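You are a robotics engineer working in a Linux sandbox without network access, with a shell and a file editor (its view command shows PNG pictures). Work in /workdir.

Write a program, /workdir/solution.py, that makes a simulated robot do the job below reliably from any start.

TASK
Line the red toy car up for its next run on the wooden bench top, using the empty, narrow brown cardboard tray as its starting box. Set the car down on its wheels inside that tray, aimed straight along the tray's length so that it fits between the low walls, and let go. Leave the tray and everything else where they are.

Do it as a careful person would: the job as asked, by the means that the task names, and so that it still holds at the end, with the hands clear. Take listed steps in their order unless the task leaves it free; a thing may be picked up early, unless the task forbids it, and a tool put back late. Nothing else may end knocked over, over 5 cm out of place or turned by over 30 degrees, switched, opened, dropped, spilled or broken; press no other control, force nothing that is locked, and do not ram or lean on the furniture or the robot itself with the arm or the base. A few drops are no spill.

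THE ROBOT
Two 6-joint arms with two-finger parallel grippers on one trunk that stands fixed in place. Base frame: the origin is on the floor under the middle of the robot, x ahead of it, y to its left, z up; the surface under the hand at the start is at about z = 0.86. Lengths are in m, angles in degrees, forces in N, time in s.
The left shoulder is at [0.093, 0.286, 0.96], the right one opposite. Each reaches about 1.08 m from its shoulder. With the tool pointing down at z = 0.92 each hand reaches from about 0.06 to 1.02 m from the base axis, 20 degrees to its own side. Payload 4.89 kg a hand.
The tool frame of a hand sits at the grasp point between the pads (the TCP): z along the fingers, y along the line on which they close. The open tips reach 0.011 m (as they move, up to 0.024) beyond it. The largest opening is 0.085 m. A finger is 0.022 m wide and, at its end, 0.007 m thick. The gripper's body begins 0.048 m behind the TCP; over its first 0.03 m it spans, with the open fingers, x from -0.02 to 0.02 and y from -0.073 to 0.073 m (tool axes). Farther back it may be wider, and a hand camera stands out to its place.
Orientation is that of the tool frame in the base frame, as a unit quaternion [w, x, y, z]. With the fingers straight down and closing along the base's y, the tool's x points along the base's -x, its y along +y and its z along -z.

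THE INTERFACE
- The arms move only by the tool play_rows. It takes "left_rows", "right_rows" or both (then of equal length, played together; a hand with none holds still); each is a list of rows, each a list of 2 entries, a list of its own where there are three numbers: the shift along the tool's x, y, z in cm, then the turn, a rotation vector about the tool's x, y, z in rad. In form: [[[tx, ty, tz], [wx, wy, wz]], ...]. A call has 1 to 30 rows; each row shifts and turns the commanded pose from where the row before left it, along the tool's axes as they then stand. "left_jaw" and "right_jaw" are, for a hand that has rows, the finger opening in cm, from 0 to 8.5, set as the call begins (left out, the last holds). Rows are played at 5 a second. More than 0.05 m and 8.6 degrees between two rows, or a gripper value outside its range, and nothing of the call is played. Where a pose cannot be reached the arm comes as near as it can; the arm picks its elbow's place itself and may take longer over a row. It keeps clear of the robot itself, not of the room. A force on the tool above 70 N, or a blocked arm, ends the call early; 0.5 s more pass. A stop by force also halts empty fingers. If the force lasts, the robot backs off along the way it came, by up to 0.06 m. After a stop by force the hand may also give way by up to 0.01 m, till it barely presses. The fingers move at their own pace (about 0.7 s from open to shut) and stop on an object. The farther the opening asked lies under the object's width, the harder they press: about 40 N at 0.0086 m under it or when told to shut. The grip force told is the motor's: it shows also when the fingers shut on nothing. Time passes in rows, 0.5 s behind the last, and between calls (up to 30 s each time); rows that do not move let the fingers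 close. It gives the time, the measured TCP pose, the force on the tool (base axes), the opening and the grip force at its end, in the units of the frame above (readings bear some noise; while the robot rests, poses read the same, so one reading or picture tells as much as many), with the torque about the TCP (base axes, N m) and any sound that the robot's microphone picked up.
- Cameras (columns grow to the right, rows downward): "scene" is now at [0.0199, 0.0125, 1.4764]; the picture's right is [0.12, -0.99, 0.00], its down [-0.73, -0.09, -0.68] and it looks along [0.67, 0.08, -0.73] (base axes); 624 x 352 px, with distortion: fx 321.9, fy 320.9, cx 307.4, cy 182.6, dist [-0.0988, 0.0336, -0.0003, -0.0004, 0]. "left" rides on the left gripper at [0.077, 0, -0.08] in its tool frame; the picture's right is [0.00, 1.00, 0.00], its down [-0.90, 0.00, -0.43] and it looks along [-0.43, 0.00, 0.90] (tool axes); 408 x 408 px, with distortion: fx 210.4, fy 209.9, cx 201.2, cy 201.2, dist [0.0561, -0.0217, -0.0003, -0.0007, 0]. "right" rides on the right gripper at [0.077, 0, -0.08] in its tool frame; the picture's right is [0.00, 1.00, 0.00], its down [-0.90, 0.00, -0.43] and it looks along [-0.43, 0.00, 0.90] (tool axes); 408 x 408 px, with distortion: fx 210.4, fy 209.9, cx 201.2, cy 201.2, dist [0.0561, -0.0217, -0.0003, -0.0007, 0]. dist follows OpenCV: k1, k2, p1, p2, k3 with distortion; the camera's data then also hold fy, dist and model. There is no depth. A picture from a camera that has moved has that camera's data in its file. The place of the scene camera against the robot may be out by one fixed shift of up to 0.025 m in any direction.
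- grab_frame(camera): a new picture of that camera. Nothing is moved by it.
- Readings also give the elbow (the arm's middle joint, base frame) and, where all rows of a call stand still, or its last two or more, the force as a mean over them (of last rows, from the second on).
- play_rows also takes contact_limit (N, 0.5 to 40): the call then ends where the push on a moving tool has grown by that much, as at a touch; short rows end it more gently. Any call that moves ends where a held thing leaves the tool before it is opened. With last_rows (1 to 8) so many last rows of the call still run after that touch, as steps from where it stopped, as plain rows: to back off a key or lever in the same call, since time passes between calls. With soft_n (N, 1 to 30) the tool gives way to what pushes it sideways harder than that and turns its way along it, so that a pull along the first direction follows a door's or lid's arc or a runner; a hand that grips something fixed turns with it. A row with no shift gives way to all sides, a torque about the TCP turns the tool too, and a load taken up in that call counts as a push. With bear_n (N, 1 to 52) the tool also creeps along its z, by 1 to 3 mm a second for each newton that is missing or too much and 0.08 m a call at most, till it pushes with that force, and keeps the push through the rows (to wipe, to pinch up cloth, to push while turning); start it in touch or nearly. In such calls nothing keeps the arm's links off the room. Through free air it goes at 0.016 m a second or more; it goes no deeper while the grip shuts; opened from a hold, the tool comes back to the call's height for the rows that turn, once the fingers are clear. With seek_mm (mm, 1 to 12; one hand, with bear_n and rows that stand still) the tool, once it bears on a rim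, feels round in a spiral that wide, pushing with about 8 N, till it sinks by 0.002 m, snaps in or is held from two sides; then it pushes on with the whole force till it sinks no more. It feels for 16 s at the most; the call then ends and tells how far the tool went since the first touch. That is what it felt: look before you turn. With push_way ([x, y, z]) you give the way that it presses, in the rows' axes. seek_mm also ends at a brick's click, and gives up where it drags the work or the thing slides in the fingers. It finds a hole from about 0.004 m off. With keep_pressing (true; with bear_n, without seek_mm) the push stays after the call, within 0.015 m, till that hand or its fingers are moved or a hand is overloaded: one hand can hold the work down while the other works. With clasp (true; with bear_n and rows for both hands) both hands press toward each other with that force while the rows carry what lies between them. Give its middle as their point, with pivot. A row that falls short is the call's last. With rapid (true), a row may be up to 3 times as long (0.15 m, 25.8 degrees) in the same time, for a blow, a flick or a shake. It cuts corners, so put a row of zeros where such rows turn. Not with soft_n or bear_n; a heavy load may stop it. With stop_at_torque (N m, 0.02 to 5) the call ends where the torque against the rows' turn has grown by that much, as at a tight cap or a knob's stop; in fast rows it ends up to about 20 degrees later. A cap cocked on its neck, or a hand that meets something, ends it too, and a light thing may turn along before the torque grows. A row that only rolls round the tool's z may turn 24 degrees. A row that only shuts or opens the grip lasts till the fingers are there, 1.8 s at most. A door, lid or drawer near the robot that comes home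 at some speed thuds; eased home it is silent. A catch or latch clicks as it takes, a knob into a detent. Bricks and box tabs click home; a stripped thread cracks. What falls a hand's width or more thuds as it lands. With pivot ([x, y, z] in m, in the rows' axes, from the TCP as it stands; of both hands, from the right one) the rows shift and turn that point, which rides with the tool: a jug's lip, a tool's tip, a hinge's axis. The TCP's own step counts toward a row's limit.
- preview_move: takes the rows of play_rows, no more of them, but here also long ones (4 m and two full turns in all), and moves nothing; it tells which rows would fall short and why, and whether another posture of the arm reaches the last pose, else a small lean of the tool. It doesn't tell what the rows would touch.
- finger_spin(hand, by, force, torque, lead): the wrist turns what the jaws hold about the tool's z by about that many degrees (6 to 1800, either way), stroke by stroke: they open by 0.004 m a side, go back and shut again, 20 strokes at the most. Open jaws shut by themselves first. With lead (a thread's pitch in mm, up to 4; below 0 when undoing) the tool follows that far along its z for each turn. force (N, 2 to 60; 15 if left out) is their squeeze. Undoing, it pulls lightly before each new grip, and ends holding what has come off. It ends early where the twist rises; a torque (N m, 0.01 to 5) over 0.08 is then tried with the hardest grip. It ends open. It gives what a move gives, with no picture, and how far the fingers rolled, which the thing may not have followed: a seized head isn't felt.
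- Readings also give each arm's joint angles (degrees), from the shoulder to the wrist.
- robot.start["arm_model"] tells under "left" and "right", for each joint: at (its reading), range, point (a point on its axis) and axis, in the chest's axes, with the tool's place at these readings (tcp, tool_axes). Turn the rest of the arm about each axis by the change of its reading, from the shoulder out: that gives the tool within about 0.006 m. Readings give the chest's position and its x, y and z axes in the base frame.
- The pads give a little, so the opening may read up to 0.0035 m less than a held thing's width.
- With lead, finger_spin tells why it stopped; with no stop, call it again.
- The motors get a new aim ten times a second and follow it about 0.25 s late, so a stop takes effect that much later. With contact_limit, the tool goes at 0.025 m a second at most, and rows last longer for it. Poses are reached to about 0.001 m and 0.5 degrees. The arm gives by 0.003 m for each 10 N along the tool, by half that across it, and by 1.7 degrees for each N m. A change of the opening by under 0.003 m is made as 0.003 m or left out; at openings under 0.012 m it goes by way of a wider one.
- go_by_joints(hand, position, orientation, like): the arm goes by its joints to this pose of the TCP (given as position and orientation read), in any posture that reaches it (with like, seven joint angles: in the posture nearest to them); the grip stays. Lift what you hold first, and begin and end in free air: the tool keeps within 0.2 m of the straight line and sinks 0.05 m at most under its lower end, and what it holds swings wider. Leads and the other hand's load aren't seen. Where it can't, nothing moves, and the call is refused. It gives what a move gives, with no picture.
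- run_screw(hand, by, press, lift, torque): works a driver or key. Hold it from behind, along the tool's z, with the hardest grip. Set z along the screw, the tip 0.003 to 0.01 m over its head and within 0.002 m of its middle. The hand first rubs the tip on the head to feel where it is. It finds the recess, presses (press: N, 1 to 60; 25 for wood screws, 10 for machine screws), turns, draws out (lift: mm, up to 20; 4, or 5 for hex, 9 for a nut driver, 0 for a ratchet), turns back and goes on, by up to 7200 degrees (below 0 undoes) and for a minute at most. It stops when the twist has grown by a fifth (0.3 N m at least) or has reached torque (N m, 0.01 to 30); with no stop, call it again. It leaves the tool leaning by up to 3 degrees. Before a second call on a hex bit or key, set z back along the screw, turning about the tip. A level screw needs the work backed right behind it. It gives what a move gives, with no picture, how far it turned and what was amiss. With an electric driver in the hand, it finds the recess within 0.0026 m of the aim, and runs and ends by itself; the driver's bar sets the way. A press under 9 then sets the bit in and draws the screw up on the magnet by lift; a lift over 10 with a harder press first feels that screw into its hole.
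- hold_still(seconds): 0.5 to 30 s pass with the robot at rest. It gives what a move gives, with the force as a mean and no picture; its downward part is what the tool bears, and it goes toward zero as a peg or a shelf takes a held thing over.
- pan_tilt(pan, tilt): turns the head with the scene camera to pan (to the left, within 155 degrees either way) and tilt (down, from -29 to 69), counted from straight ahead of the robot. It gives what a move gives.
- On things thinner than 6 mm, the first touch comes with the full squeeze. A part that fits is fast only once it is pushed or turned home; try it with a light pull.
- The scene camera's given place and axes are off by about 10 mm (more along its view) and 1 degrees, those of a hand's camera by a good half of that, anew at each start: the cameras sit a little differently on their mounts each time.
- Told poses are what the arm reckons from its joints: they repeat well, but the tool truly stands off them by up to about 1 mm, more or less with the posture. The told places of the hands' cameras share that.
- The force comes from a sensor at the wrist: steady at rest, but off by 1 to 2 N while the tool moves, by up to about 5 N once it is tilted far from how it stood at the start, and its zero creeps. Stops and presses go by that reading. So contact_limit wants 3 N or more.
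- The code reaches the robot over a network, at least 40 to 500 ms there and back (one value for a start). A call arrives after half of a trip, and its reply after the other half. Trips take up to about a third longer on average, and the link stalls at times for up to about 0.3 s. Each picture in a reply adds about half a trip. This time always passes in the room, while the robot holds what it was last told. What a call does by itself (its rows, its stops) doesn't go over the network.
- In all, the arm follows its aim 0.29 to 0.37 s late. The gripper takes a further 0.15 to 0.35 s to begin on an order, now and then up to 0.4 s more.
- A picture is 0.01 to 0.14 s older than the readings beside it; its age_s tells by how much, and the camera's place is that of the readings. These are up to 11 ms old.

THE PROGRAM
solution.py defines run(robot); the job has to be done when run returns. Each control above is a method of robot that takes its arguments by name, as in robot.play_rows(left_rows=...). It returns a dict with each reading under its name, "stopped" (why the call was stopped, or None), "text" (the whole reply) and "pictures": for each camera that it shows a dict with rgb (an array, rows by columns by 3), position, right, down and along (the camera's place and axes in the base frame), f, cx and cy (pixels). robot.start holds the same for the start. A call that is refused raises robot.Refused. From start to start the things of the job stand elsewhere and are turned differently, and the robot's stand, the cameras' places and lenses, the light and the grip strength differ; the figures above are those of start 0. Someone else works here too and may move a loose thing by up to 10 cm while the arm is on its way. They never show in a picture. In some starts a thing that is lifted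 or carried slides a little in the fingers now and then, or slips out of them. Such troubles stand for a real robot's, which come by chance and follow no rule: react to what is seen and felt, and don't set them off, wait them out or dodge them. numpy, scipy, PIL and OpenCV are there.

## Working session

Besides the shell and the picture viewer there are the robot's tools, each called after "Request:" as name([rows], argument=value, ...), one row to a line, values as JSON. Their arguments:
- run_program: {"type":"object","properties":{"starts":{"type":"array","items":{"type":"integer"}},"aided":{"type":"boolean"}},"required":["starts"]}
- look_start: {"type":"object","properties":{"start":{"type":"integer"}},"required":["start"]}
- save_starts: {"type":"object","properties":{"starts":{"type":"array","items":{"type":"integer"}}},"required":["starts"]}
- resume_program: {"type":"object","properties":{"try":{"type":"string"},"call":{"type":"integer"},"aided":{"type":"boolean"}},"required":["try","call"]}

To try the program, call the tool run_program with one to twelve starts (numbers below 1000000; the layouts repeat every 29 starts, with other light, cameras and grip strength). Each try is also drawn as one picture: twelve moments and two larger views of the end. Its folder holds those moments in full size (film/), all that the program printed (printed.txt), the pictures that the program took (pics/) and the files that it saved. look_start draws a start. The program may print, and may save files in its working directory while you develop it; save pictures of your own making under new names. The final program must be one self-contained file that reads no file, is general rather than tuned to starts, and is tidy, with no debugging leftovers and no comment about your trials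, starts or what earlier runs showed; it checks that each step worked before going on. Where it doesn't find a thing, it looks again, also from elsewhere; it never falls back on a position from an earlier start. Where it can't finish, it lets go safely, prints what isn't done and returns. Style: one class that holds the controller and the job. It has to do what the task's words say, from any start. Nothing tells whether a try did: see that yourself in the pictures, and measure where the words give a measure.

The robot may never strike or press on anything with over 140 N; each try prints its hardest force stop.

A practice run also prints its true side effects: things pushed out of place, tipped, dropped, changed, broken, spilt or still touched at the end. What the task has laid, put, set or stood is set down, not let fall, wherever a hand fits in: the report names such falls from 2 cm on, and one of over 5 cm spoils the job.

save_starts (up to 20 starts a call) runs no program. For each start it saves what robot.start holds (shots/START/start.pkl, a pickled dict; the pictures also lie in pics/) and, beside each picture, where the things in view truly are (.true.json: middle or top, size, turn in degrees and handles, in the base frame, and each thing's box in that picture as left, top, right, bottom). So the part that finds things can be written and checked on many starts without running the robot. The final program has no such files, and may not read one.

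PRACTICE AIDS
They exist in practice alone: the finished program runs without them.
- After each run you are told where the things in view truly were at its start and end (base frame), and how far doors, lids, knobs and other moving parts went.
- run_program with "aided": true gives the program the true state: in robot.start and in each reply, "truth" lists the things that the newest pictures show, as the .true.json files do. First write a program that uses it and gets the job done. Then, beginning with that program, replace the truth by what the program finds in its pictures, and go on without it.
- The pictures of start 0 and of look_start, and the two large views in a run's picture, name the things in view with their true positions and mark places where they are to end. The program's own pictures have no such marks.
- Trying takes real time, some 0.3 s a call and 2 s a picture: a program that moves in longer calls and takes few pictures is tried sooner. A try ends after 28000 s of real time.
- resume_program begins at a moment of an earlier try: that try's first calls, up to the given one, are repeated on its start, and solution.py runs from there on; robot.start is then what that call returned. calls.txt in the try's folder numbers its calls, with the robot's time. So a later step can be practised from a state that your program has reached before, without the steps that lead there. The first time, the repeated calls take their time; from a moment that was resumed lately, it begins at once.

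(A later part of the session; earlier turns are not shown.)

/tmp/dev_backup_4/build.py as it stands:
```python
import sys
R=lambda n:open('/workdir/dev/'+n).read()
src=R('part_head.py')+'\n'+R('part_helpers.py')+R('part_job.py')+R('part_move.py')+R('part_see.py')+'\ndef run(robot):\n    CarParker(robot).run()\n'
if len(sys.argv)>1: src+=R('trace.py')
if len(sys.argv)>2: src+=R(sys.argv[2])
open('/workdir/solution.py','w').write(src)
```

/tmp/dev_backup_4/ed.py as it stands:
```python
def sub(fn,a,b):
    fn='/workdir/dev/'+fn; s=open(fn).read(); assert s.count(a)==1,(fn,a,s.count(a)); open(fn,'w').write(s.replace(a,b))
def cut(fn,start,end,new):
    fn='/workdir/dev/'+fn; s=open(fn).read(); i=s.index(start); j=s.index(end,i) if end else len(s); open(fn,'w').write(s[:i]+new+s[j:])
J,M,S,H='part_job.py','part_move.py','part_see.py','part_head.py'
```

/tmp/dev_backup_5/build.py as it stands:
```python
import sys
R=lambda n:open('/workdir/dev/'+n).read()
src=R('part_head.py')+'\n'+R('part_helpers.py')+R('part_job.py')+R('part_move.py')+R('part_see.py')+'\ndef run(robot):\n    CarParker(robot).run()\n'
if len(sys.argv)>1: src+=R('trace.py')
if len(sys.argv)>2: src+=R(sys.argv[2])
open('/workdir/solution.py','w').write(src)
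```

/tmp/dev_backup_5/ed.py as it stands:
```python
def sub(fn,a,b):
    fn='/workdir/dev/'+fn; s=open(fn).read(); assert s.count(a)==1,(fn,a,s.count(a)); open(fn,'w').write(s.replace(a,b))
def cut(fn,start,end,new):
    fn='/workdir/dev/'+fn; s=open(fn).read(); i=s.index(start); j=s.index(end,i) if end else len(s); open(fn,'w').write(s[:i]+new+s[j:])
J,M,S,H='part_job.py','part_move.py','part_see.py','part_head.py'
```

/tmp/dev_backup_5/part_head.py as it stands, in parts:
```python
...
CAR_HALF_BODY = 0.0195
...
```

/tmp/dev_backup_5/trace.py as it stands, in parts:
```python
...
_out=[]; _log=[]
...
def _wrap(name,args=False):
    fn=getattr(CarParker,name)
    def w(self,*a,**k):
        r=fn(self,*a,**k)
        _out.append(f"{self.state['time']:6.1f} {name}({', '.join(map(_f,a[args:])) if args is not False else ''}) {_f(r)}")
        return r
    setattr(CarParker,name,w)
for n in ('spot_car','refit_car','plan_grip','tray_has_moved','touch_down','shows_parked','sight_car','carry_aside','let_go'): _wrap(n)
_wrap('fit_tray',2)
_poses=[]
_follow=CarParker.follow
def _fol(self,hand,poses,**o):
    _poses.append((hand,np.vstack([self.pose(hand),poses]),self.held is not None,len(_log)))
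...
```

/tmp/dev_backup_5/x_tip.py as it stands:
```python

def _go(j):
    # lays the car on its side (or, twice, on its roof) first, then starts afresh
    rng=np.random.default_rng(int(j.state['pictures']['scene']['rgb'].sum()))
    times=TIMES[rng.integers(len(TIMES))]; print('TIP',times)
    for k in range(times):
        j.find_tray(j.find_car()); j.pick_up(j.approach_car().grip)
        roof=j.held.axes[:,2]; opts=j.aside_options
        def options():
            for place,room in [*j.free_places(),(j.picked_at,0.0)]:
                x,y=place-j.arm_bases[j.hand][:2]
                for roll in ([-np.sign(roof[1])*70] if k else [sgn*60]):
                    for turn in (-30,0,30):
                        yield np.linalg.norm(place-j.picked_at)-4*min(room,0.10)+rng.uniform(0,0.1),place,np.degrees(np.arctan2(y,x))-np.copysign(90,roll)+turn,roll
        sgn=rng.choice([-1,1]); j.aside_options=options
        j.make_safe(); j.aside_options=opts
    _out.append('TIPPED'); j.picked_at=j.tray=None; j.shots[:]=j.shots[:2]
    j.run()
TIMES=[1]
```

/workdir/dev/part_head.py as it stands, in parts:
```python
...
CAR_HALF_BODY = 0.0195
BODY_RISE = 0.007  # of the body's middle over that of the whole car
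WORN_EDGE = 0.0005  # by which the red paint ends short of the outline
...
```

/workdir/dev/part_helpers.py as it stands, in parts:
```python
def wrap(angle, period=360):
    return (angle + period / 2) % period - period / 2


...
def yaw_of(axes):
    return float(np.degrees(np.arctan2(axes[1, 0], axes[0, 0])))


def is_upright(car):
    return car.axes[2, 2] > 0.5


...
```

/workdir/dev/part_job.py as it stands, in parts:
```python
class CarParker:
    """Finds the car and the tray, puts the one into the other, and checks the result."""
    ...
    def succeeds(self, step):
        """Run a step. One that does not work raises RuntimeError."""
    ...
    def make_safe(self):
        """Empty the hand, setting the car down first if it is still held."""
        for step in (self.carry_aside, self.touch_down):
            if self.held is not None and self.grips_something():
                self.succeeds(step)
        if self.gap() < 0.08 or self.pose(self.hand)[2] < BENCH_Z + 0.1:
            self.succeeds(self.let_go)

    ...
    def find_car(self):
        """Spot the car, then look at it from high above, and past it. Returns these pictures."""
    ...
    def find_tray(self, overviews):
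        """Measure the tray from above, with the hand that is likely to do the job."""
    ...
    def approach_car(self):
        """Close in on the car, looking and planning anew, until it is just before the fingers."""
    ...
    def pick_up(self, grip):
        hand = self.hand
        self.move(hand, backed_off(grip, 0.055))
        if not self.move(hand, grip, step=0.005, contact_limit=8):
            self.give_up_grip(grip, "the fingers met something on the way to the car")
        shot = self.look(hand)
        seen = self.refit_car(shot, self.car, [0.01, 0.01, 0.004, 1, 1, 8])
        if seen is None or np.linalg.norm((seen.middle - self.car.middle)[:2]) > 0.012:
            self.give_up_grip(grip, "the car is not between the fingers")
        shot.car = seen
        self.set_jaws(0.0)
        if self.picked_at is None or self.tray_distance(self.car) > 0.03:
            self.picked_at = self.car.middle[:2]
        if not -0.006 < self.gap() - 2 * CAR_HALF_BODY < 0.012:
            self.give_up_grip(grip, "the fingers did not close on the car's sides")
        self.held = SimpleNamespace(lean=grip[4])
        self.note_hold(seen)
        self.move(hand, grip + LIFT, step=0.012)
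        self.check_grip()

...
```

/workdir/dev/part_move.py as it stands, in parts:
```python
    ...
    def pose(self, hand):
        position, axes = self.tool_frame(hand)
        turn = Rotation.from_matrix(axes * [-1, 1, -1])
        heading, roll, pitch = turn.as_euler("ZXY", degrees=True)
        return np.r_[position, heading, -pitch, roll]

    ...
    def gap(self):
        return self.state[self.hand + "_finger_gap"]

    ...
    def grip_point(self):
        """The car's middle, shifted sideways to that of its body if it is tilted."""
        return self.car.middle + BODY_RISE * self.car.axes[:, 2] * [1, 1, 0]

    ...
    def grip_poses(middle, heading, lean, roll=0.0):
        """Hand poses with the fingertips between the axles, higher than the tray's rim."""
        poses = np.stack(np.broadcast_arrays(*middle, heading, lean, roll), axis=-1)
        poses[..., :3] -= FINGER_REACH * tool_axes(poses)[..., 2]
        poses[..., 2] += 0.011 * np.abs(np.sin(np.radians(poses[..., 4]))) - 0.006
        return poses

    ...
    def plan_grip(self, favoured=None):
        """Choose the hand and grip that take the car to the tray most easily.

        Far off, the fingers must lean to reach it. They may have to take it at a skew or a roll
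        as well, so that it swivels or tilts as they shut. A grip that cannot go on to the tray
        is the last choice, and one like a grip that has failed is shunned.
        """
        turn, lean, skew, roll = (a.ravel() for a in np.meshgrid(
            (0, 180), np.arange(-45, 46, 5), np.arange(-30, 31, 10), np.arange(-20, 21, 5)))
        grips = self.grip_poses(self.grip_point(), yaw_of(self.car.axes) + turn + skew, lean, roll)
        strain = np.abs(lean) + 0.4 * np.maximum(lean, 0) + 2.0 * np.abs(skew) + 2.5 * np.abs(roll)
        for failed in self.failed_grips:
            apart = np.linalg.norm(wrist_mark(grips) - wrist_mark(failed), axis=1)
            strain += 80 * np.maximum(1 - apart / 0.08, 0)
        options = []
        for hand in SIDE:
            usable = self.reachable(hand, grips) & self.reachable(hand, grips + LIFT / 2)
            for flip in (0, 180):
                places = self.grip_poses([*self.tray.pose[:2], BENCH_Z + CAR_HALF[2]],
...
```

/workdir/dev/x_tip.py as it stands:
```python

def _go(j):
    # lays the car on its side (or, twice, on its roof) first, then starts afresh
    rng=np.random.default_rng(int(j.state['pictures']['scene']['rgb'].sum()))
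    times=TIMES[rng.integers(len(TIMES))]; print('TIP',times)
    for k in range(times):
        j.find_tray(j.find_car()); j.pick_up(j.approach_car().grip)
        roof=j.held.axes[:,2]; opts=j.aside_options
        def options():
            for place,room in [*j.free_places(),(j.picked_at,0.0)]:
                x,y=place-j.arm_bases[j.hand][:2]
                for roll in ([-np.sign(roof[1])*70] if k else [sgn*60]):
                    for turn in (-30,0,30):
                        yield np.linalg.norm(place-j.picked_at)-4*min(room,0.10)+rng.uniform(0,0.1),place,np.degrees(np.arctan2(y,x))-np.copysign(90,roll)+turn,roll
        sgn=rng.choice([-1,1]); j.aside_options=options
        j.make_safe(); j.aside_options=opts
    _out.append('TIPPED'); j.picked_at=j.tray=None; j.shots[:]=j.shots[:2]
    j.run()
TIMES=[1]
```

View /workdir/runs/020_start94/film.png

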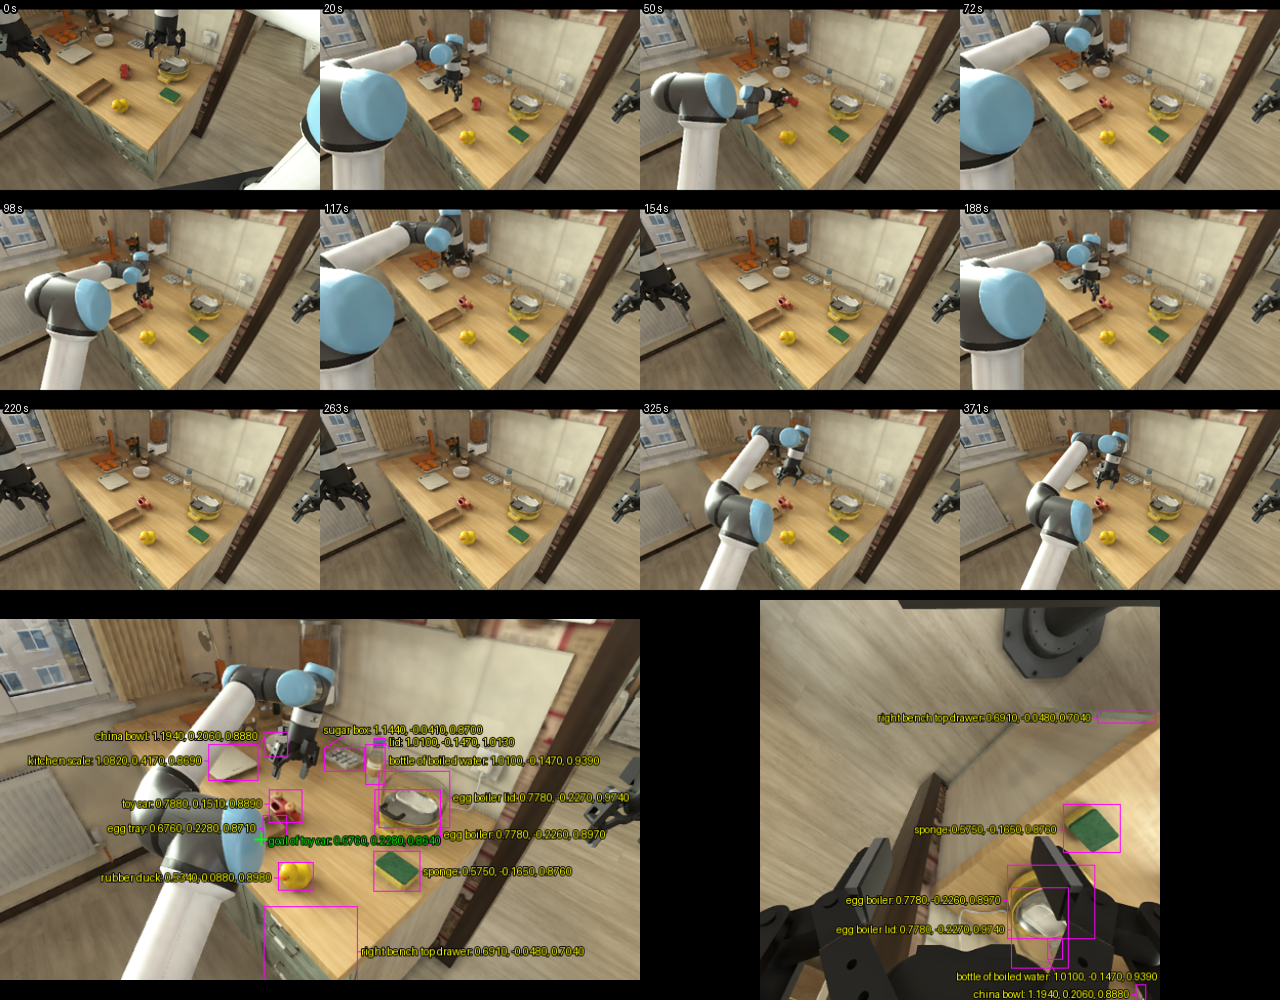

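```bash
cd /workdir/dev && python3 - <<'E'
from ed import *
sub(M,'''        grips = self.grip_poses(self.grip_point(), yaw_of(self.car.axes) + turn + skew, lean, roll)
''','''        tilt = 0 if is_upright(self.car) else np.degrees(np.arctan2(*self.car.axes[2, 1:]))
        grips = self.grip_poses(self.grip_point(), yaw_of(self.car.axes) + turn + skew, lean,
                                roll + wrap(tilt, 90) * np.cos(np.radians(turn)))
''')
sub('trace.py',"'carry_aside','let_go'): _wrap(n)","""'carry_aside','let_go'): _wrap(n)
_sj=CarParker.set_jaws
def _sjw(self,o):
    _sj(self,o); _out.append(f"{self.state['time']:6.1f} jaws {o:.3f} -> gap {self.gap():.4f} pose {np.round(self.pose(self.hand),3)} F {self.state[self.hand+'_wrist_force']}")
CarParker.set_jaws=_sjw""")
E
python3 build.py dev x_tip.py; sed -n '/TIPPED/,$p' ../runs/020_start92/trace.txt | cut -c1-200 | head -8;  sed -n '1,/TIPPED/p' ../runs/020_start92/trace.txt | tail -12 | cut -c1-200
```

```text
TIPPED
       pic 8 scene TRUE toy car [0.877, 0.082, 0.891] 129.0 0 TRUE egg tray [0.756, 0.163, 0.864] 81.0 
  49.0 spot_car() car[0.9043 0.092  0.891 ] yaw 133.5 tilt 0.0 cost 26 ov 0.74
       pic 9 left TRUE toy car [0.877, 0.082, 0.891] 129.0 0 TRUE egg tray [0.756, 0.163, 0.864] 81.0 
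  54.0 spot_car() car[0.8743 0.0824 0.891 ] yaw 129.1 tilt 0.0 cost 26 ov 0.80
  54.0 sight_car() 0.03611741072279888
       pic 10 left TRUE toy car [0.877, 0.082, 0.891] 129.0 0 TRUE egg tray [0.756, 0.163, 0.864] 81.0 
  56.7 plan_grip() plan left cost 4 [  0.874   0.082   0.906 129.132   0.      0.   ] -> 80
  24.5 plan_grip() plan left cost -2 [  0.866   0.015   0.907 334.801   5.      0.   ] -> 261
       pic 5 left TRUE toy car [0.87, 0.013, 0.891] 154.0 0 TRUE egg tray [0.756, 0.163, 0.864] 81.0 
  27.0 spot_car() car[0.8683 0.014  0.891 ] yaw 154.8 tilt 0.0 cost 12 ov 0.92
  27.0 sight_car() 0.0010100991326814587
       pic 6 left TRUE toy car [0.87, 0.013, 0.891] 154.0 0 TRUE egg tray [0.756, 0.163, 0.864] 81.0 
  31.7 refit_car() car[0.8694 0.013  0.8904] yaw 153.8 tilt 1.8 cost 28 ov 0.88
       pic 7 left TRUE toy car [0.87, 0.013, 0.937] 155.0 1 TRUE egg tray [0.756, 0.163, 0.864] 81.0 
  36.1 refit_car() car[0.868  0.0134 0.9373] yaw 154.0 tilt 1.2 cost 25 ov 0.83
  36.1 refit_car() car[0.8678 0.0135 0.9369] yaw 154.3 tilt 3.4 cost 23 ov 0.84
  39.3 STOP stopped in row 12 (left hand): the held thing left the tool; the commanded pose is now the
  42.9 let_go() None
TIPPED
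```

Request:
run_program(starts=[91,94,95], aided=true)

```text
start 91: the program crashed; ended at 35 s after 19 calls; force stops 0; side effects: none; picture: runs/021_start91/film.png
truly, at the start (base frame, m): toy car middle [0.919, 0.185, 0.891], turned -176.0 degrees; egg tray top [0.839, 0.308, 0.864], turned -133.0 degrees; sponge middle [0.575, -0.165, 0.876]; egg boiler start button middle [0.718, -0.149, 0.894], slid to -0.0 (shut 0.0, open 0.002); egg boiler lid middle [0.778, -0.227, 0.974], turned to -0.0 degrees (shut 0.0, open 105.0); egg tray middle [0.839, 0.308, 0.871], turned -133.0 degrees; rubber duck middle [0.719, 0.111, 0.898], turned 135.0 degrees; egg boiler middle [0.778, -0.226, 0.897], turned -135.0 degrees
truly, at the end (base frame, m): toy car middle [0.918, 0.185, 0.891], turned -176.0 degrees; egg tray top [0.839, 0.308, 0.864], turned -133.0 degrees; egg tray middle [0.839, 0.308, 0.871], turned -133.0 degrees; rubber duck middle [0.719, 0.111, 0.898], turned 135.0 degrees; china bowl middle [1.194, 0.206, 0.888], turned 135.0 degrees; kitchen scale middle [1.082, 0.417, 0.869], turned 135.0 degrees; buckwheat dispenser crank middle [1.219, 0.126, 1.065], turned to 0.0 degrees (shut 0.0, open 360.0); sugar box middle [1.144, -0.041, 0.87], turned -135.0 degrees; bottle of boiled water middle [1.01, -0.147, 0.939], turned -135.0 degrees; lid middle [1.01, -0.147, 1.013], turned -135.0 degrees; faceted glass middle [1.278, 0.362, 0.909], turned 135.0 degrees; right bench top drawer middle [0.691, -0.048, 0.704], slid to 0.0 (shut 0.0, open 0.52); egg boiler lid middle [0.778, -0.227, 0.974], turned to -0.0 degrees (shut 0.0, open 105.0); egg boiler middle [0.778, -0.226, 0.897], turned -135.0 degrees; sponge middle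 [0.575, -0.165, 0.876]
truly, parts that move: egg boiler start button slides from 0 (shut) to 2 (open) mm: -0 at the start, -0 to -0 on the way, -0 at the end; egg boiler lid turns from 0 (shut) to 105 (open) degrees: -0 at the start, -0 to -0 on the way, -0 at the end; buckwheat dispenser crank turns from 0 (shut) to 360 (open) degrees: 0 at the start, 0 to 0 on the way, 0 at the end; kitchen scale tare button slides from 0 (shut) to 2 (open) mm: -0 at the start, -0 to -0 on the way, -0 at the end; right bench top drawer slides from 0 (shut) to 520 (open) mm: 0 at the start, 0 to 0 on the way, 0 at the end
TIP 1
Traceback (most recent call last):
  File "solution.py", line 1180, in run
    try: _go(j)
         ~~~^^^
  File "solution.py", line 1190, in _go
    j.find_tray(j.find_car()); j.pick_up(j.approach_car().grip)
                               ~~~~~~~~~^^^^^^^^^^^^^^^^^^^^^^^
  File "solution.py", line 314, in pick_up
    self.move(hand, grip + LIFT, step=0.012)
    ~~~~~~~~~^^^^^^^^^^^^^^^^^^^^^^^^^^^^^^^
  File "solution.py", line 546, in move
    return self.follow(hand, self.path(hand, self.pose(hand), goal, step), **options)
           ~~~~~~~~~~~^^^^^^^^^^^^^^^^^^^^^^^^^^^^^^^^^^^^^^^^^^^^^^^^^^^^^^^^^^^^^^^
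  File "solution.py", line 1161, in _fol
    return _follow(self,hand,poses,**o)
  File "solution.py", line 542, in follow
    raise RuntimeError(self.state["stopped"])
RuntimeError: stopped in row 4 (left hand): the held thing left the tool; the commanded pose is now the measured one

start 94: the program ran to its end; ended at 430 s after 201 calls; force stops 0; side effects: toy car tipped; picture: runs/021_start94/film.png
truly, at the start (base frame, m): toy car middle [0.812, 0.06, 0.891], turned 3.0 degrees; egg tray top [0.676, 0.228, 0.864], turned 133.0 degrees; sponge middle [0.575, -0.165, 0.876]; egg boiler start button middle [0.718, -0.149, 0.894], slid to -0.0 (shut 0.0, open 0.002); egg boiler lid middle [0.778, -0.227, 0.974], turned to -0.0 degrees (shut 0.0, open 105.0); egg tray middle [0.676, 0.228, 0.871], turned 133.0 degrees; rubber duck middle [0.534, 0.088, 0.898], turned 135.0 degrees; egg boiler middle [0.778, -0.226, 0.897], turned -135.0 degrees
truly, at the end (base frame, m): toy car middle [0.81, 0.057, 0.889], turned 51.0 degrees; egg tray top [0.676, 0.228, 0.864], turned 133.0 degrees; egg tray middle [0.676, 0.228, 0.871], turned 133.0 degrees; rubber duck middle [0.534, 0.088, 0.898], turned 135.0 degrees; bottle of boiled water middle [1.01, -0.147, 0.939], turned -135.0 degrees; lid middle [1.01, -0.147, 1.013], turned -135.0 degrees; right bench top drawer middle [0.691, -0.048, 0.704], slid to 0.0 (shut 0.0, open 0.52); egg boiler lid middle [0.778, -0.227, 0.974], turned to -0.0 degrees (shut 0.0, open 105.0); sugar cube middle [1.153, -0.023, 0.87], turned -131.0 degrees; sugar box middle [1.144, -0.041, 0.87], turned -135.0 degrees; egg boiler middle [0.778, -0.226, 0.897], turned -135.0 degrees; china bowl middle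 [1.194, 0.206, 0.888], turned 135.0 degrees; kitchen scale middle [1.082, 0.417, 0.869], turned 135.0 degrees; buckwheat dispenser crank middle [1.219, 0.126, 1.065], turned to 0.0 degrees (shut 0.0, open 360.0); sponge middle [0.575, -0.165, 0.876]
truly, parts that move: egg boiler start button slides from 0 (shut) to 2 (open) mm: -0 at the start, -0 to -0 on the way, -0 at the end; egg boiler lid turns from 0 (shut) to 105 (open) degrees: -0 at the start, -0 to -0 on the way, -0 at the end; buckwheat dispenser crank turns from 0 (shut) to 360 (open) degrees: 0 at the start, 0 to 0 on the way, 0 at the end; right bench top drawer slides from 0 (shut) to 520 (open) mm: 0 at the start, 0 to 0 on the way, 0 at the end
TIP 1
Setback: the fingers did not close on the car's sides
Setback: the fingers did not close on the car's sides
Setback: the fingers did not close on the car's sides
Setback: the fingers did not close on the car's sides
Setback: the fingers did not close on the car's sides
Setback: the fingers did not close on the car's sides
Setback: the fingers did not close on the car's sides
Setback: the fingers did not close on the car's sides
Not done: the car is not lined up in the tray.

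start 95: the program ran to its end; ended at 483 s after 207 calls; force stops 0; side effects: toy car tipped; picture: runs/021_start95/film.png
truly, at the start (base frame, m): toy car middle [0.842, 0.07, 0.891], turned 14.0 degrees; egg tray top [0.715, 0.228, 0.864], turned 73.0 degrees; sponge middle [0.61, -0.2, 0.876]; egg boiler lid middle [0.813, -0.262, 0.974], turned to -0.0 degrees (shut 0.0, open 105.0); egg boiler start button middle [0.753, -0.185, 0.894], slid to -0.0 (shut 0.0, open 0.002); rubber duck middle [0.559, 0.063, 0.898], turned 135.0 degrees; egg tray middle [0.715, 0.228, 0.871], turned 73.0 degrees; egg boiler middle [0.813, -0.262, 0.897], turned -135.0 degrees
truly, at the end (base frame, m): toy car middle [0.808, 0.094, 0.889], turned 38.0 degrees; egg tray top [0.712, 0.226, 0.864], turned 73.0 degrees; egg tray middle [0.712, 0.226, 0.871], turned 73.0 degrees; rubber duck middle [0.559, 0.063, 0.898], turned 135.0 degrees; egg boiler start button middle [0.753, -0.185, 0.894], slid to -0.0 (shut 0.0, open 0.002); right bench top drawer middle [0.727, -0.083, 0.704], slid to 0.0 (shut 0.0, open 0.52); sponge middle [0.61, -0.2, 0.876]; egg boiler lid middle [0.813, -0.262, 0.974], turned to -0.0 degrees (shut 0.0, open 105.0); kitchen scale middle [1.117, 0.382, 0.869], turned 135.0 degrees; egg boiler middle [0.813, -0.262, 0.897], turned -135.0 degrees; bottle of boiled water middle [1.045, -0.182, 0.939], turned -135.0 degrees; lid middle [1.045, -0.182, 1.013], turned -135.0 degrees
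truly, parts that move: egg boiler lid turns from 0 (shut) to 105 (open) degrees: -0 at the start, -0 to -0 on the way, -0 at the end; egg boiler start button slides from 0 (shut) to 2 (open) mm: -0 at the start, -0 to -0 on the way, -0 at the end; right bench top drawer slides from 0 (shut) to 520 (open) mm: 0 at the start, 0 to 0 on the way, 0 at the end
TIP 1
Setback: the fingers did not close on the car's sides
Setback: the fingers did not close on the car's sides
Setback: the fingers did not close on the car's sides
Setback: the fingers did not close on the car's sides
Setback: the fingers did not close on the car's sides
Setback: the fingers did not close on the car's sides
Setback: the fingers met something on the way to the car
Setback: the fingers met something on the way to the car
Not done: the car is not lined up in the tray.
```

```bash
cd /workdir/runs && for r in 021_start94 021_start95; do grep -h "jaws 0.000\|TIPPED\|refit" $r/trace.txt | cut -c1-200; done; sed -n '/TIPPED/,$p' 021_start94/trace.txt | cut -c1-200 | sed -n 18,28p; cat /tmp/show.py
```

```text
  31.6 refit_car() car[0.8129 0.0601 0.8876] yaw 3.4 tilt 1.2 cost 10 ov 0.93
  34.8 jaws 0.000 -> gap 0.0380 pose [ 0.812  0.06   0.906  3.899 -0.118 -0.111] F [0.2, -0.4, 0.4]
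  36.5 refit_car() car[0.8133 0.0616 0.9332] yaw 3.9 tilt 1.3 cost 9 ov 0.92
  36.5 refit_car() car[0.8133 0.0613 0.9335] yaw 3.4 tilt 0.9 cost 9 ov 0.91
  39.0 refit_car() car[0.8294 0.0192 0.935 ] yaw 32.0 tilt 1.2 cost 8 ov 0.92
  39.0 refit_car() car[0.8294 0.0192 0.9348] yaw 32.0 tilt 1.6 cost 8 ov 0.92
TIPPED
  87.2 refit_car() car[0.8071 0.0527 0.8951] yaw 32.4 tilt 118.6 cost 68 ov 0.65
  90.3 jaws 0.000 -> gap 0.0531 pose [  0.798   0.07    0.91   33.983  -0.258 -27.77 ] F [1.0, -1.5, 3.4]
 130.4 refit_car() car[0.812  0.0595 0.8949] yaw 33.8 tilt 118.0 cost 52 ov 0.73
 133.6 jaws 0.000 -> gap 0.0531 pose [   0.801    0.074    0.91  -146.43    -0.171   28.728] F [0.4, -0.9, 4.8]
 174.3 refit_car() car[0.802  0.054  0.8927] yaw 33.3 tilt 117.0 cost 50 ov 0.65
 177.4 jaws 0.000 -> gap 0.0548 pose [  0.787   0.065   0.911  33.517  19.781 -28.853] F [0.4, -1.2, 3.9]
 214.8 refit_car() car[0.8115 0.0593 0.8927] yaw 30.5 tilt 117.3 cost 37 ov 0.74
 217.9 jaws 0.000 -> gap 0.0536 pose [   0.808    0.077    0.912 -149.429   15.02    28.033] F [0.7, -0.2, 3.8]
 275.6 refit_car() car[0.8059 0.0524 0.8915] yaw 30.7 tilt 116.7 cost 62 ov 0.48
 278.8 jaws 0.000 -> gap 0.0551 pose [ 0.8    0.064  0.906 31.554  0.061 -9.91 ] F [0.6, -0.4, 0.8]
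 319.8 refit_car() car[0.8093 0.0564 0.892 ] yaw 31.6 tilt 118.0 cost 51 ov 0.70
 322.9 jaws 0.000 -> gap 0.0548 pose [   0.803    0.067    0.906 -148.304   -0.05    10.748] F [0.7, -0.5, 0.4]
 376.2 refit_car() car[0.8061 0.0558 0.892 ] yaw 33.2 tilt 119.9 cost 69 ov 0.76
 379.3 jaws 0.000 -> gap 0.0580 pose [  0.796   0.073   0.904  33.507   0.025 -46.497] F [0.7, -1.6, 5.1]
 421.2 refit_car() car[0.8098 0.0578 0.8882] yaw 31.6 tilt 114.3 cost 37 ov 0.81
 424.5 jaws 0.000 -> gap 0.0560 pose [   0.816    0.079    0.909 -146.211   35.125   26.32 ] F [1.2, 2.2, 6.0]
  35.2 refit_car() car[0.8423 0.0696 0.89  ] yaw 14.3 tilt 0.3 cost 13 ov 0.91
  38.2 jaws 0.000 -> gap 0.0380 pose [ 0.842  0.07   0.906 14.705 -0.     0.   ] F [-0.8, -0.1, 1.8]
  40.0 refit_car() car[0.8416 0.07   0.9362] yaw 14.8 tilt 0.1 cost 9 ov 0.90
  40.0 refit_car() car[0.8416 0.07   0.9362] yaw 14.8 tilt 0.1 cost 10 ov 0.90
  42.6 refit_car() car[0.8304 0.0596 0.9334] yaw 35.1 tilt 0.2 cost 13 ov 0.89
  42.6 refit_car() car[0.8303 0.0593 0.933 ] yaw 34.8 tilt 1.4 cost 12 ov 0.90
TIPPED
  92.1 refit_car() car[0.8078 0.0914 0.8941] yaw 36.1 tilt 117.8 cost 65 ov 0.63
  95.6 jaws 0.000 -> gap 0.0531 pose [  0.796   0.107   0.913  36.87   -0.    -27.457] F [-1.0, -1.8, 1.9]
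 137.1 refit_car() car[0.811  0.0974 0.8952] yaw 36.9 tilt 117.7 cost 57 ov 0.76
 140.6 jaws 0.000 -> gap 0.0535 pose [   0.8      0.109    0.911 -142.873    0.137   27.299] F [-1.0, -0.1, -0.5]
 192.4 refit_car() car[0.8042 0.092  0.8925] yaw 36.0 tilt 115.9 cost 58 ov 0.65
 195.9 jaws 0.000 -> gap 0.0548 pose [  0.788   0.103   0.91   34.94   15.295 -32.491] F [-2.5, -1.0, 3.4]
 237.1 refit_car() car[0.811  0.0968 0.8937] yaw 35.4 tilt 117.7 cost 35 ov 0.73
 240.5 jaws 0.000 -> gap 0.0541 pose [   0.807    0.115    0.914 -144.477   14.846   28.422] F [-1.2, 0.1, 1.2]
 282.6 refit_car() car[0.8066 0.0895 0.8946] yaw 36.7 tilt 114.9 cost 63 ov 0.46
 286.0 jaws 0.000 -> gap 0.0551 pose [ 0.8    0.1    0.907 37.804  0.143 -9.143] F [-1.0, 0.3, 0.0]
 328.2 refit_car() car[0.8104 0.094  0.8925] yaw 38.7 tilt 116.4 cost 45 ov 0.72
 331.7 jaws 0.000 -> gap 0.0561 pose [   0.803    0.101    0.905 -141.617   -0.182    8.199] F [-1.6, 0.4, 3.2]
  81.0 spot_car() car[0.8068 0.056  0.8985] yaw 33.8 tilt 118.0 cost 26 ov 0.74
  81.0 sight_car() 0.003588045990825567
       pic 15 left TRUE toy car [0.81, 0.055, 0.889] 32.0 111 TRUE egg tray [0.676, 0.228, 0.864] 133.0 
  87.2 refit_car() car[0.8071 0.0527 0.8951] yaw 32.4 tilt 118.6 cost 68 ov 0.65
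  90.3 jaws 0.000 -> gap 0.0531 pose [  0.798   0.07    0.91   33.983  -0.258 -27.77 ] F [1.0, -1.5, 3.4]
  91.8 jaws 0.075 -> gap 0.0751 pose [  0.798   0.069   0.91   33.983  -0.258 -27.77 ] F [0.7, -0.6, 0.8]
  95.3 jaws 0.085 -> gap 0.0853 pose [  0.777   0.1     0.98   33.983  -0.258 -27.77 ] F [0.7, -1.0, -0.1]
  95.3 let_go() None
       pic 16 scene TRUE toy car [0.808, 0.057, 0.889] 33.0 111 TRUE egg tray [0.676, 0.228, 0.864] 133.0 
 101.8 spot_car() car[0.7909 0.0719 0.891 ] yaw -142.6 tilt 0.0 cost 45 ov 0.50
       pic 17 left TRUE toy car [0.808, 0.057, 0.889] 33.0 111 TRUE egg tray [0.676, 0.228, 0.864] 133.0 
import pickle,sys,numpy as np,cv2
d=pickle.load(open(f'/workdir/runs/{sys.argv[1]}/log.pkl','rb'))
ims=[]
for k in sys.argv[2:]:
    im=d['log'][int(k)]['pic']['rgb'][...,::-1].copy()
    im=cv2.resize(im,(408,408))
    cv2.putText(im,k,(5,20),0,0.7,(0,255,0),2); ims.append(im)
while len(ims)%4 and len(ims)>4: ims.append(0*ims[0])
n=min(4,len(ims))
cv2.imwrite('/tmp/show.png',np.vstack([np.hstack(ims[i:i+n]) for i in range(0,len(ims),n)]))
```

```bash
cd /workdir/dev && python3 t_blob.py 021_start94:13 021_start94:14 021_start94:20 021_start94:21 020_start94:21 && python3 /tmp/show.py 021_start94 14 15 21 22
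```

```text
021_start94:13 [1857, 28] ov 0.70 area [np.float64(26.1), np.float64(0.4)]
021_start94:14 [3378, 61, 29] ov 0.72 area [np.float64(26.8), np.float64(0.5), np.float64(0.3)]
021_start94:20 [1941, 30] ov 0.71 area [np.float64(28.5), np.float64(0.4)]
021_start94:21 [3497, 62, 33] ov 0.73 area [np.float64(28.9), np.float64(0.5), np.float64(0.4)]
020_start94:21 [1783, 31] ov 0.70 area [np.float64(25.1), np.float64(0.4)]
```

View /tmp/show.png

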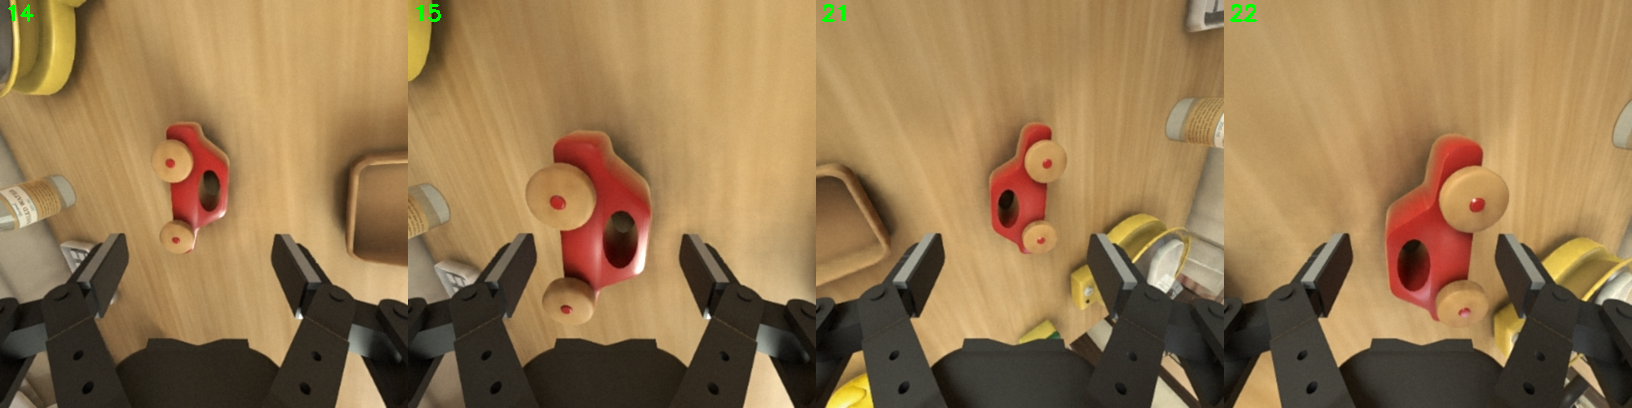

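View /tmp/a.png

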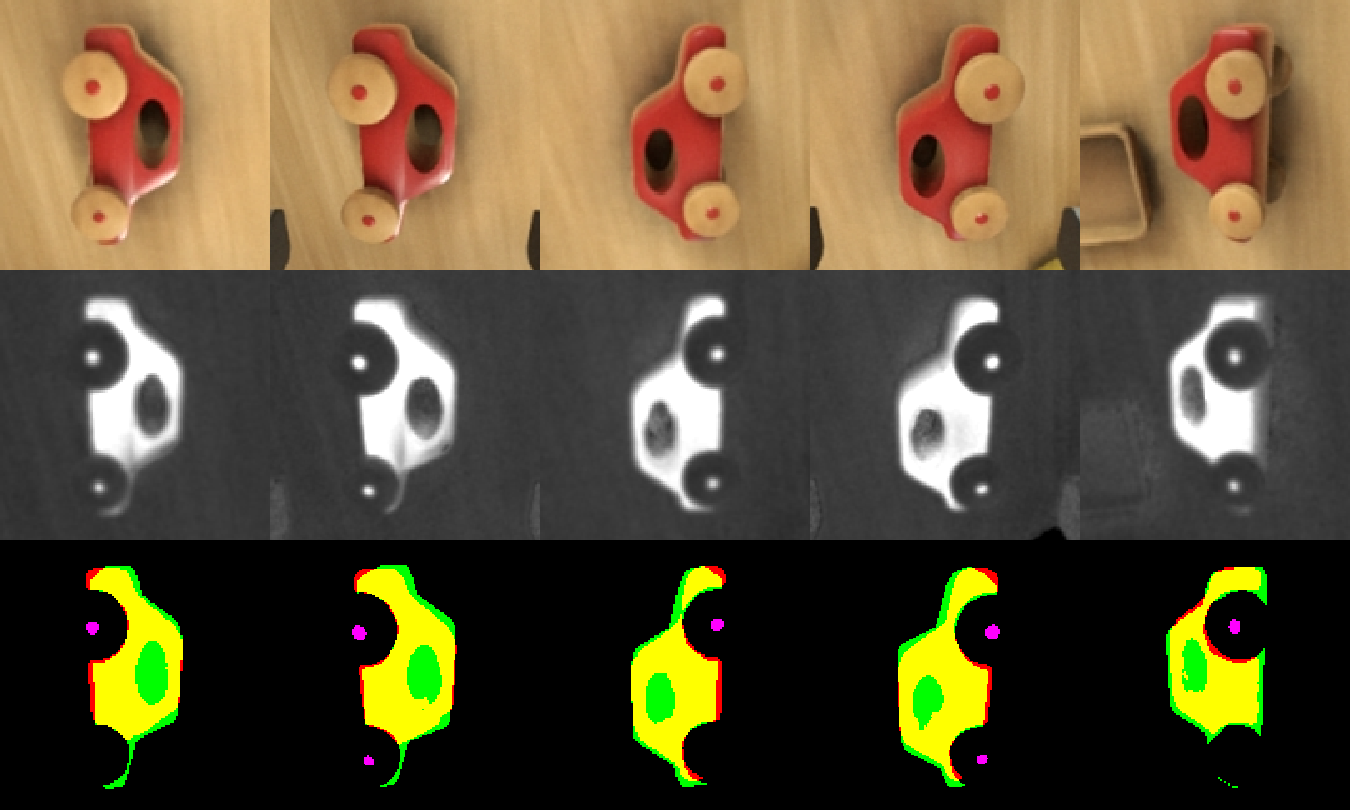

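```bash
cd /workdir/dev && python3 - <<'E'
from ed import *
sub(H,'''BODY_RISE = 0.007  # of''','''BODY_HEIGHT = 0.053
BODY_RISE = 0.005  # of''')
sub(J,'''        if not -0.006 < self.gap() - 2 * CAR_HALF_BODY < 0.012:
''','''        width = BODY_HEIGHT if abs(seen.axes[2, 1]) > 0.7 else 2 * CAR_HALF_BODY
        if not -0.006 < self.gap() - width < 0.012:
''')
sub('x_tip.py','''        j.find_tray(j.find_car()); j.pick_up(j.approach_car().grip)
''','''        for _ in range(4):
            if j.succeeds(lambda:(j.find_tray(j.find_car()),j.pick_up(j.approach_car().grip))): break
            j.make_safe()
        else: return
''')
E
python3 build.py dev x_tip.py
```

```text
(no output)
```

Request:
run_program(starts=[91,94,95], aided=true)

```text
start 91: the program ran to its end; ended at 170 s after 98 calls; force stops 0; side effects: none; picture: runs/022_start91/film.png
truly, at the start (base frame, m): toy car middle [0.919, 0.185, 0.891], turned -176.0 degrees; egg tray top [0.839, 0.308, 0.864], turned -133.0 degrees; sponge middle [0.575, -0.165, 0.876]; egg boiler start button middle [0.718, -0.149, 0.894], slid to -0.0 (shut 0.0, open 0.002); egg boiler lid middle [0.778, -0.227, 0.974], turned to -0.0 degrees (shut 0.0, open 105.0); egg tray middle [0.839, 0.308, 0.871], turned -133.0 degrees; rubber duck middle [0.719, 0.111, 0.898], turned 135.0 degrees; egg boiler middle [0.778, -0.226, 0.897], turned -135.0 degrees
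truly, at the end (base frame, m): toy car middle [0.839, 0.307, 0.895], turned -133.0 degrees; egg tray top [0.839, 0.308, 0.864], turned -133.0 degrees; sponge middle [0.575, -0.165, 0.876]
truly, parts that move: egg boiler start button slides from 0 (shut) to 2 (open) mm: -0 at the start, -0 to -0 on the way, -0 at the end; egg boiler lid turns from 0 (shut) to 105 (open) degrees: -0 at the start, -0 to -0 on the way, -0 at the end; buckwheat dispenser crank turns from 0 (shut) to 360 (open) degrees: 0 at the start, 0 to 0 on the way, 0 at the end; kitchen scale tare button slides from 0 (shut) to 2 (open) mm: -0 at the start, -0 to -0 on the way, -0 at the end; right bench top drawer slides from 0 (shut) to 520 (open) mm: 0 at the start, 0 to 0 on the way, 0 at the end
TIP 1
Setback: the car has fallen over and has to be stood up first
Done: the car stands on its wheels in the tray, along its length.

start 94: the program ran to its end; ended at 194 s after 110 calls; force stops 0; side effects: none; picture: runs/022_start94/film.png
truly, at the start (base frame, m): toy car middle [0.812, 0.06, 0.891], turned 3.0 degrees; egg tray top [0.676, 0.228, 0.864], turned 133.0 degrees; sponge middle [0.575, -0.165, 0.876]; egg boiler start button middle [0.718, -0.149, 0.894], slid to -0.0 (shut 0.0, open 0.002); egg boiler lid middle [0.778, -0.227, 0.974], turned to -0.0 degrees (shut 0.0, open 105.0); egg tray middle [0.676, 0.228, 0.871], turned 133.0 degrees; rubber duck middle [0.534, 0.088, 0.898], turned 135.0 degrees; egg boiler middle [0.778, -0.226, 0.897], turned -135.0 degrees
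truly, at the end (base frame, m): toy car middle [0.678, 0.228, 0.895], turned 133.0 degrees; egg tray top [0.676, 0.228, 0.864], turned 133.0 degrees; sponge middle [0.575, -0.165, 0.876]
truly, parts that move: egg boiler start button slides from 0 (shut) to 2 (open) mm: -0 at the start, -0 to -0 on the way, -0 at the end; egg boiler lid turns from 0 (shut) to 105 (open) degrees: -0 at the start, -0 to -0 on the way, -0 at the end; buckwheat dispenser crank turns from 0 (shut) to 360 (open) degrees: 0 at the start, 0 to 0 on the way, 0 at the end; right bench top drawer slides from 0 (shut) to 520 (open) mm: 0 at the start, 0 to 0 on the way, 0 at the end
TIP 1
Setback: the car has fallen over and has to be stood up first
Done: the car stands on its wheels in the tray, along its length.

start 95: the program ran to its end; ended at 334 s after 165 calls; force stops 0; side effects: none; picture: runs/022_start95/film.png
truly, at the start (base frame, m): toy car middle [0.842, 0.07, 0.891], turned 14.0 degrees; egg tray top [0.715, 0.228, 0.864], turned 73.0 degrees; sponge middle [0.61, -0.2, 0.876]; egg boiler lid middle [0.813, -0.262, 0.974], turned to -0.0 degrees (shut 0.0, open 105.0); egg boiler start button middle [0.753, -0.185, 0.894], slid to -0.0 (shut 0.0, open 0.002); rubber duck middle [0.559, 0.063, 0.898], turned 135.0 degrees; egg tray middle [0.715, 0.228, 0.871], turned 73.0 degrees; egg boiler middle [0.813, -0.262, 0.897], turned -135.0 degrees
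truly, at the end (base frame, m): toy car middle [0.713, 0.229, 0.895], turned 74.0 degrees; egg tray top [0.715, 0.228, 0.864], turned 73.0 degrees; sponge middle [0.61, -0.2, 0.876]
truly, parts that move: egg boiler lid turns from 0 (shut) to 105 (open) degrees: -0 at the start, -0 to -0 on the way, -0 at the end; egg boiler start button slides from 0 (shut) to 2 (open) mm: -0 at the start, -0 to -0 on the way, -0 at the end; right bench top drawer slides from 0 (shut) to 520 (open) mm: 0 at the start, 0 to 0 on the way, 0 at the end; buckwheat dispenser crank turns from 0 (shut) to 360 (open) degrees: 0 at the start, 0 to 0 on the way, 0 at the end
TIP 1
Setback: stopped in row 4 (left hand): the held thing left the tool; the commanded pose is now the measured one
Setback: the car has fallen over and has to be stood up first
Setback: stopped in row 5 (left hand): the held thing left the tool; the commanded pose is now the measured one
Setback: stopped in row 4 (left hand): the held thing left the tool; the commanded pose is now the measured one
Done: the car stands on its wheels in the tray, along its length.
```

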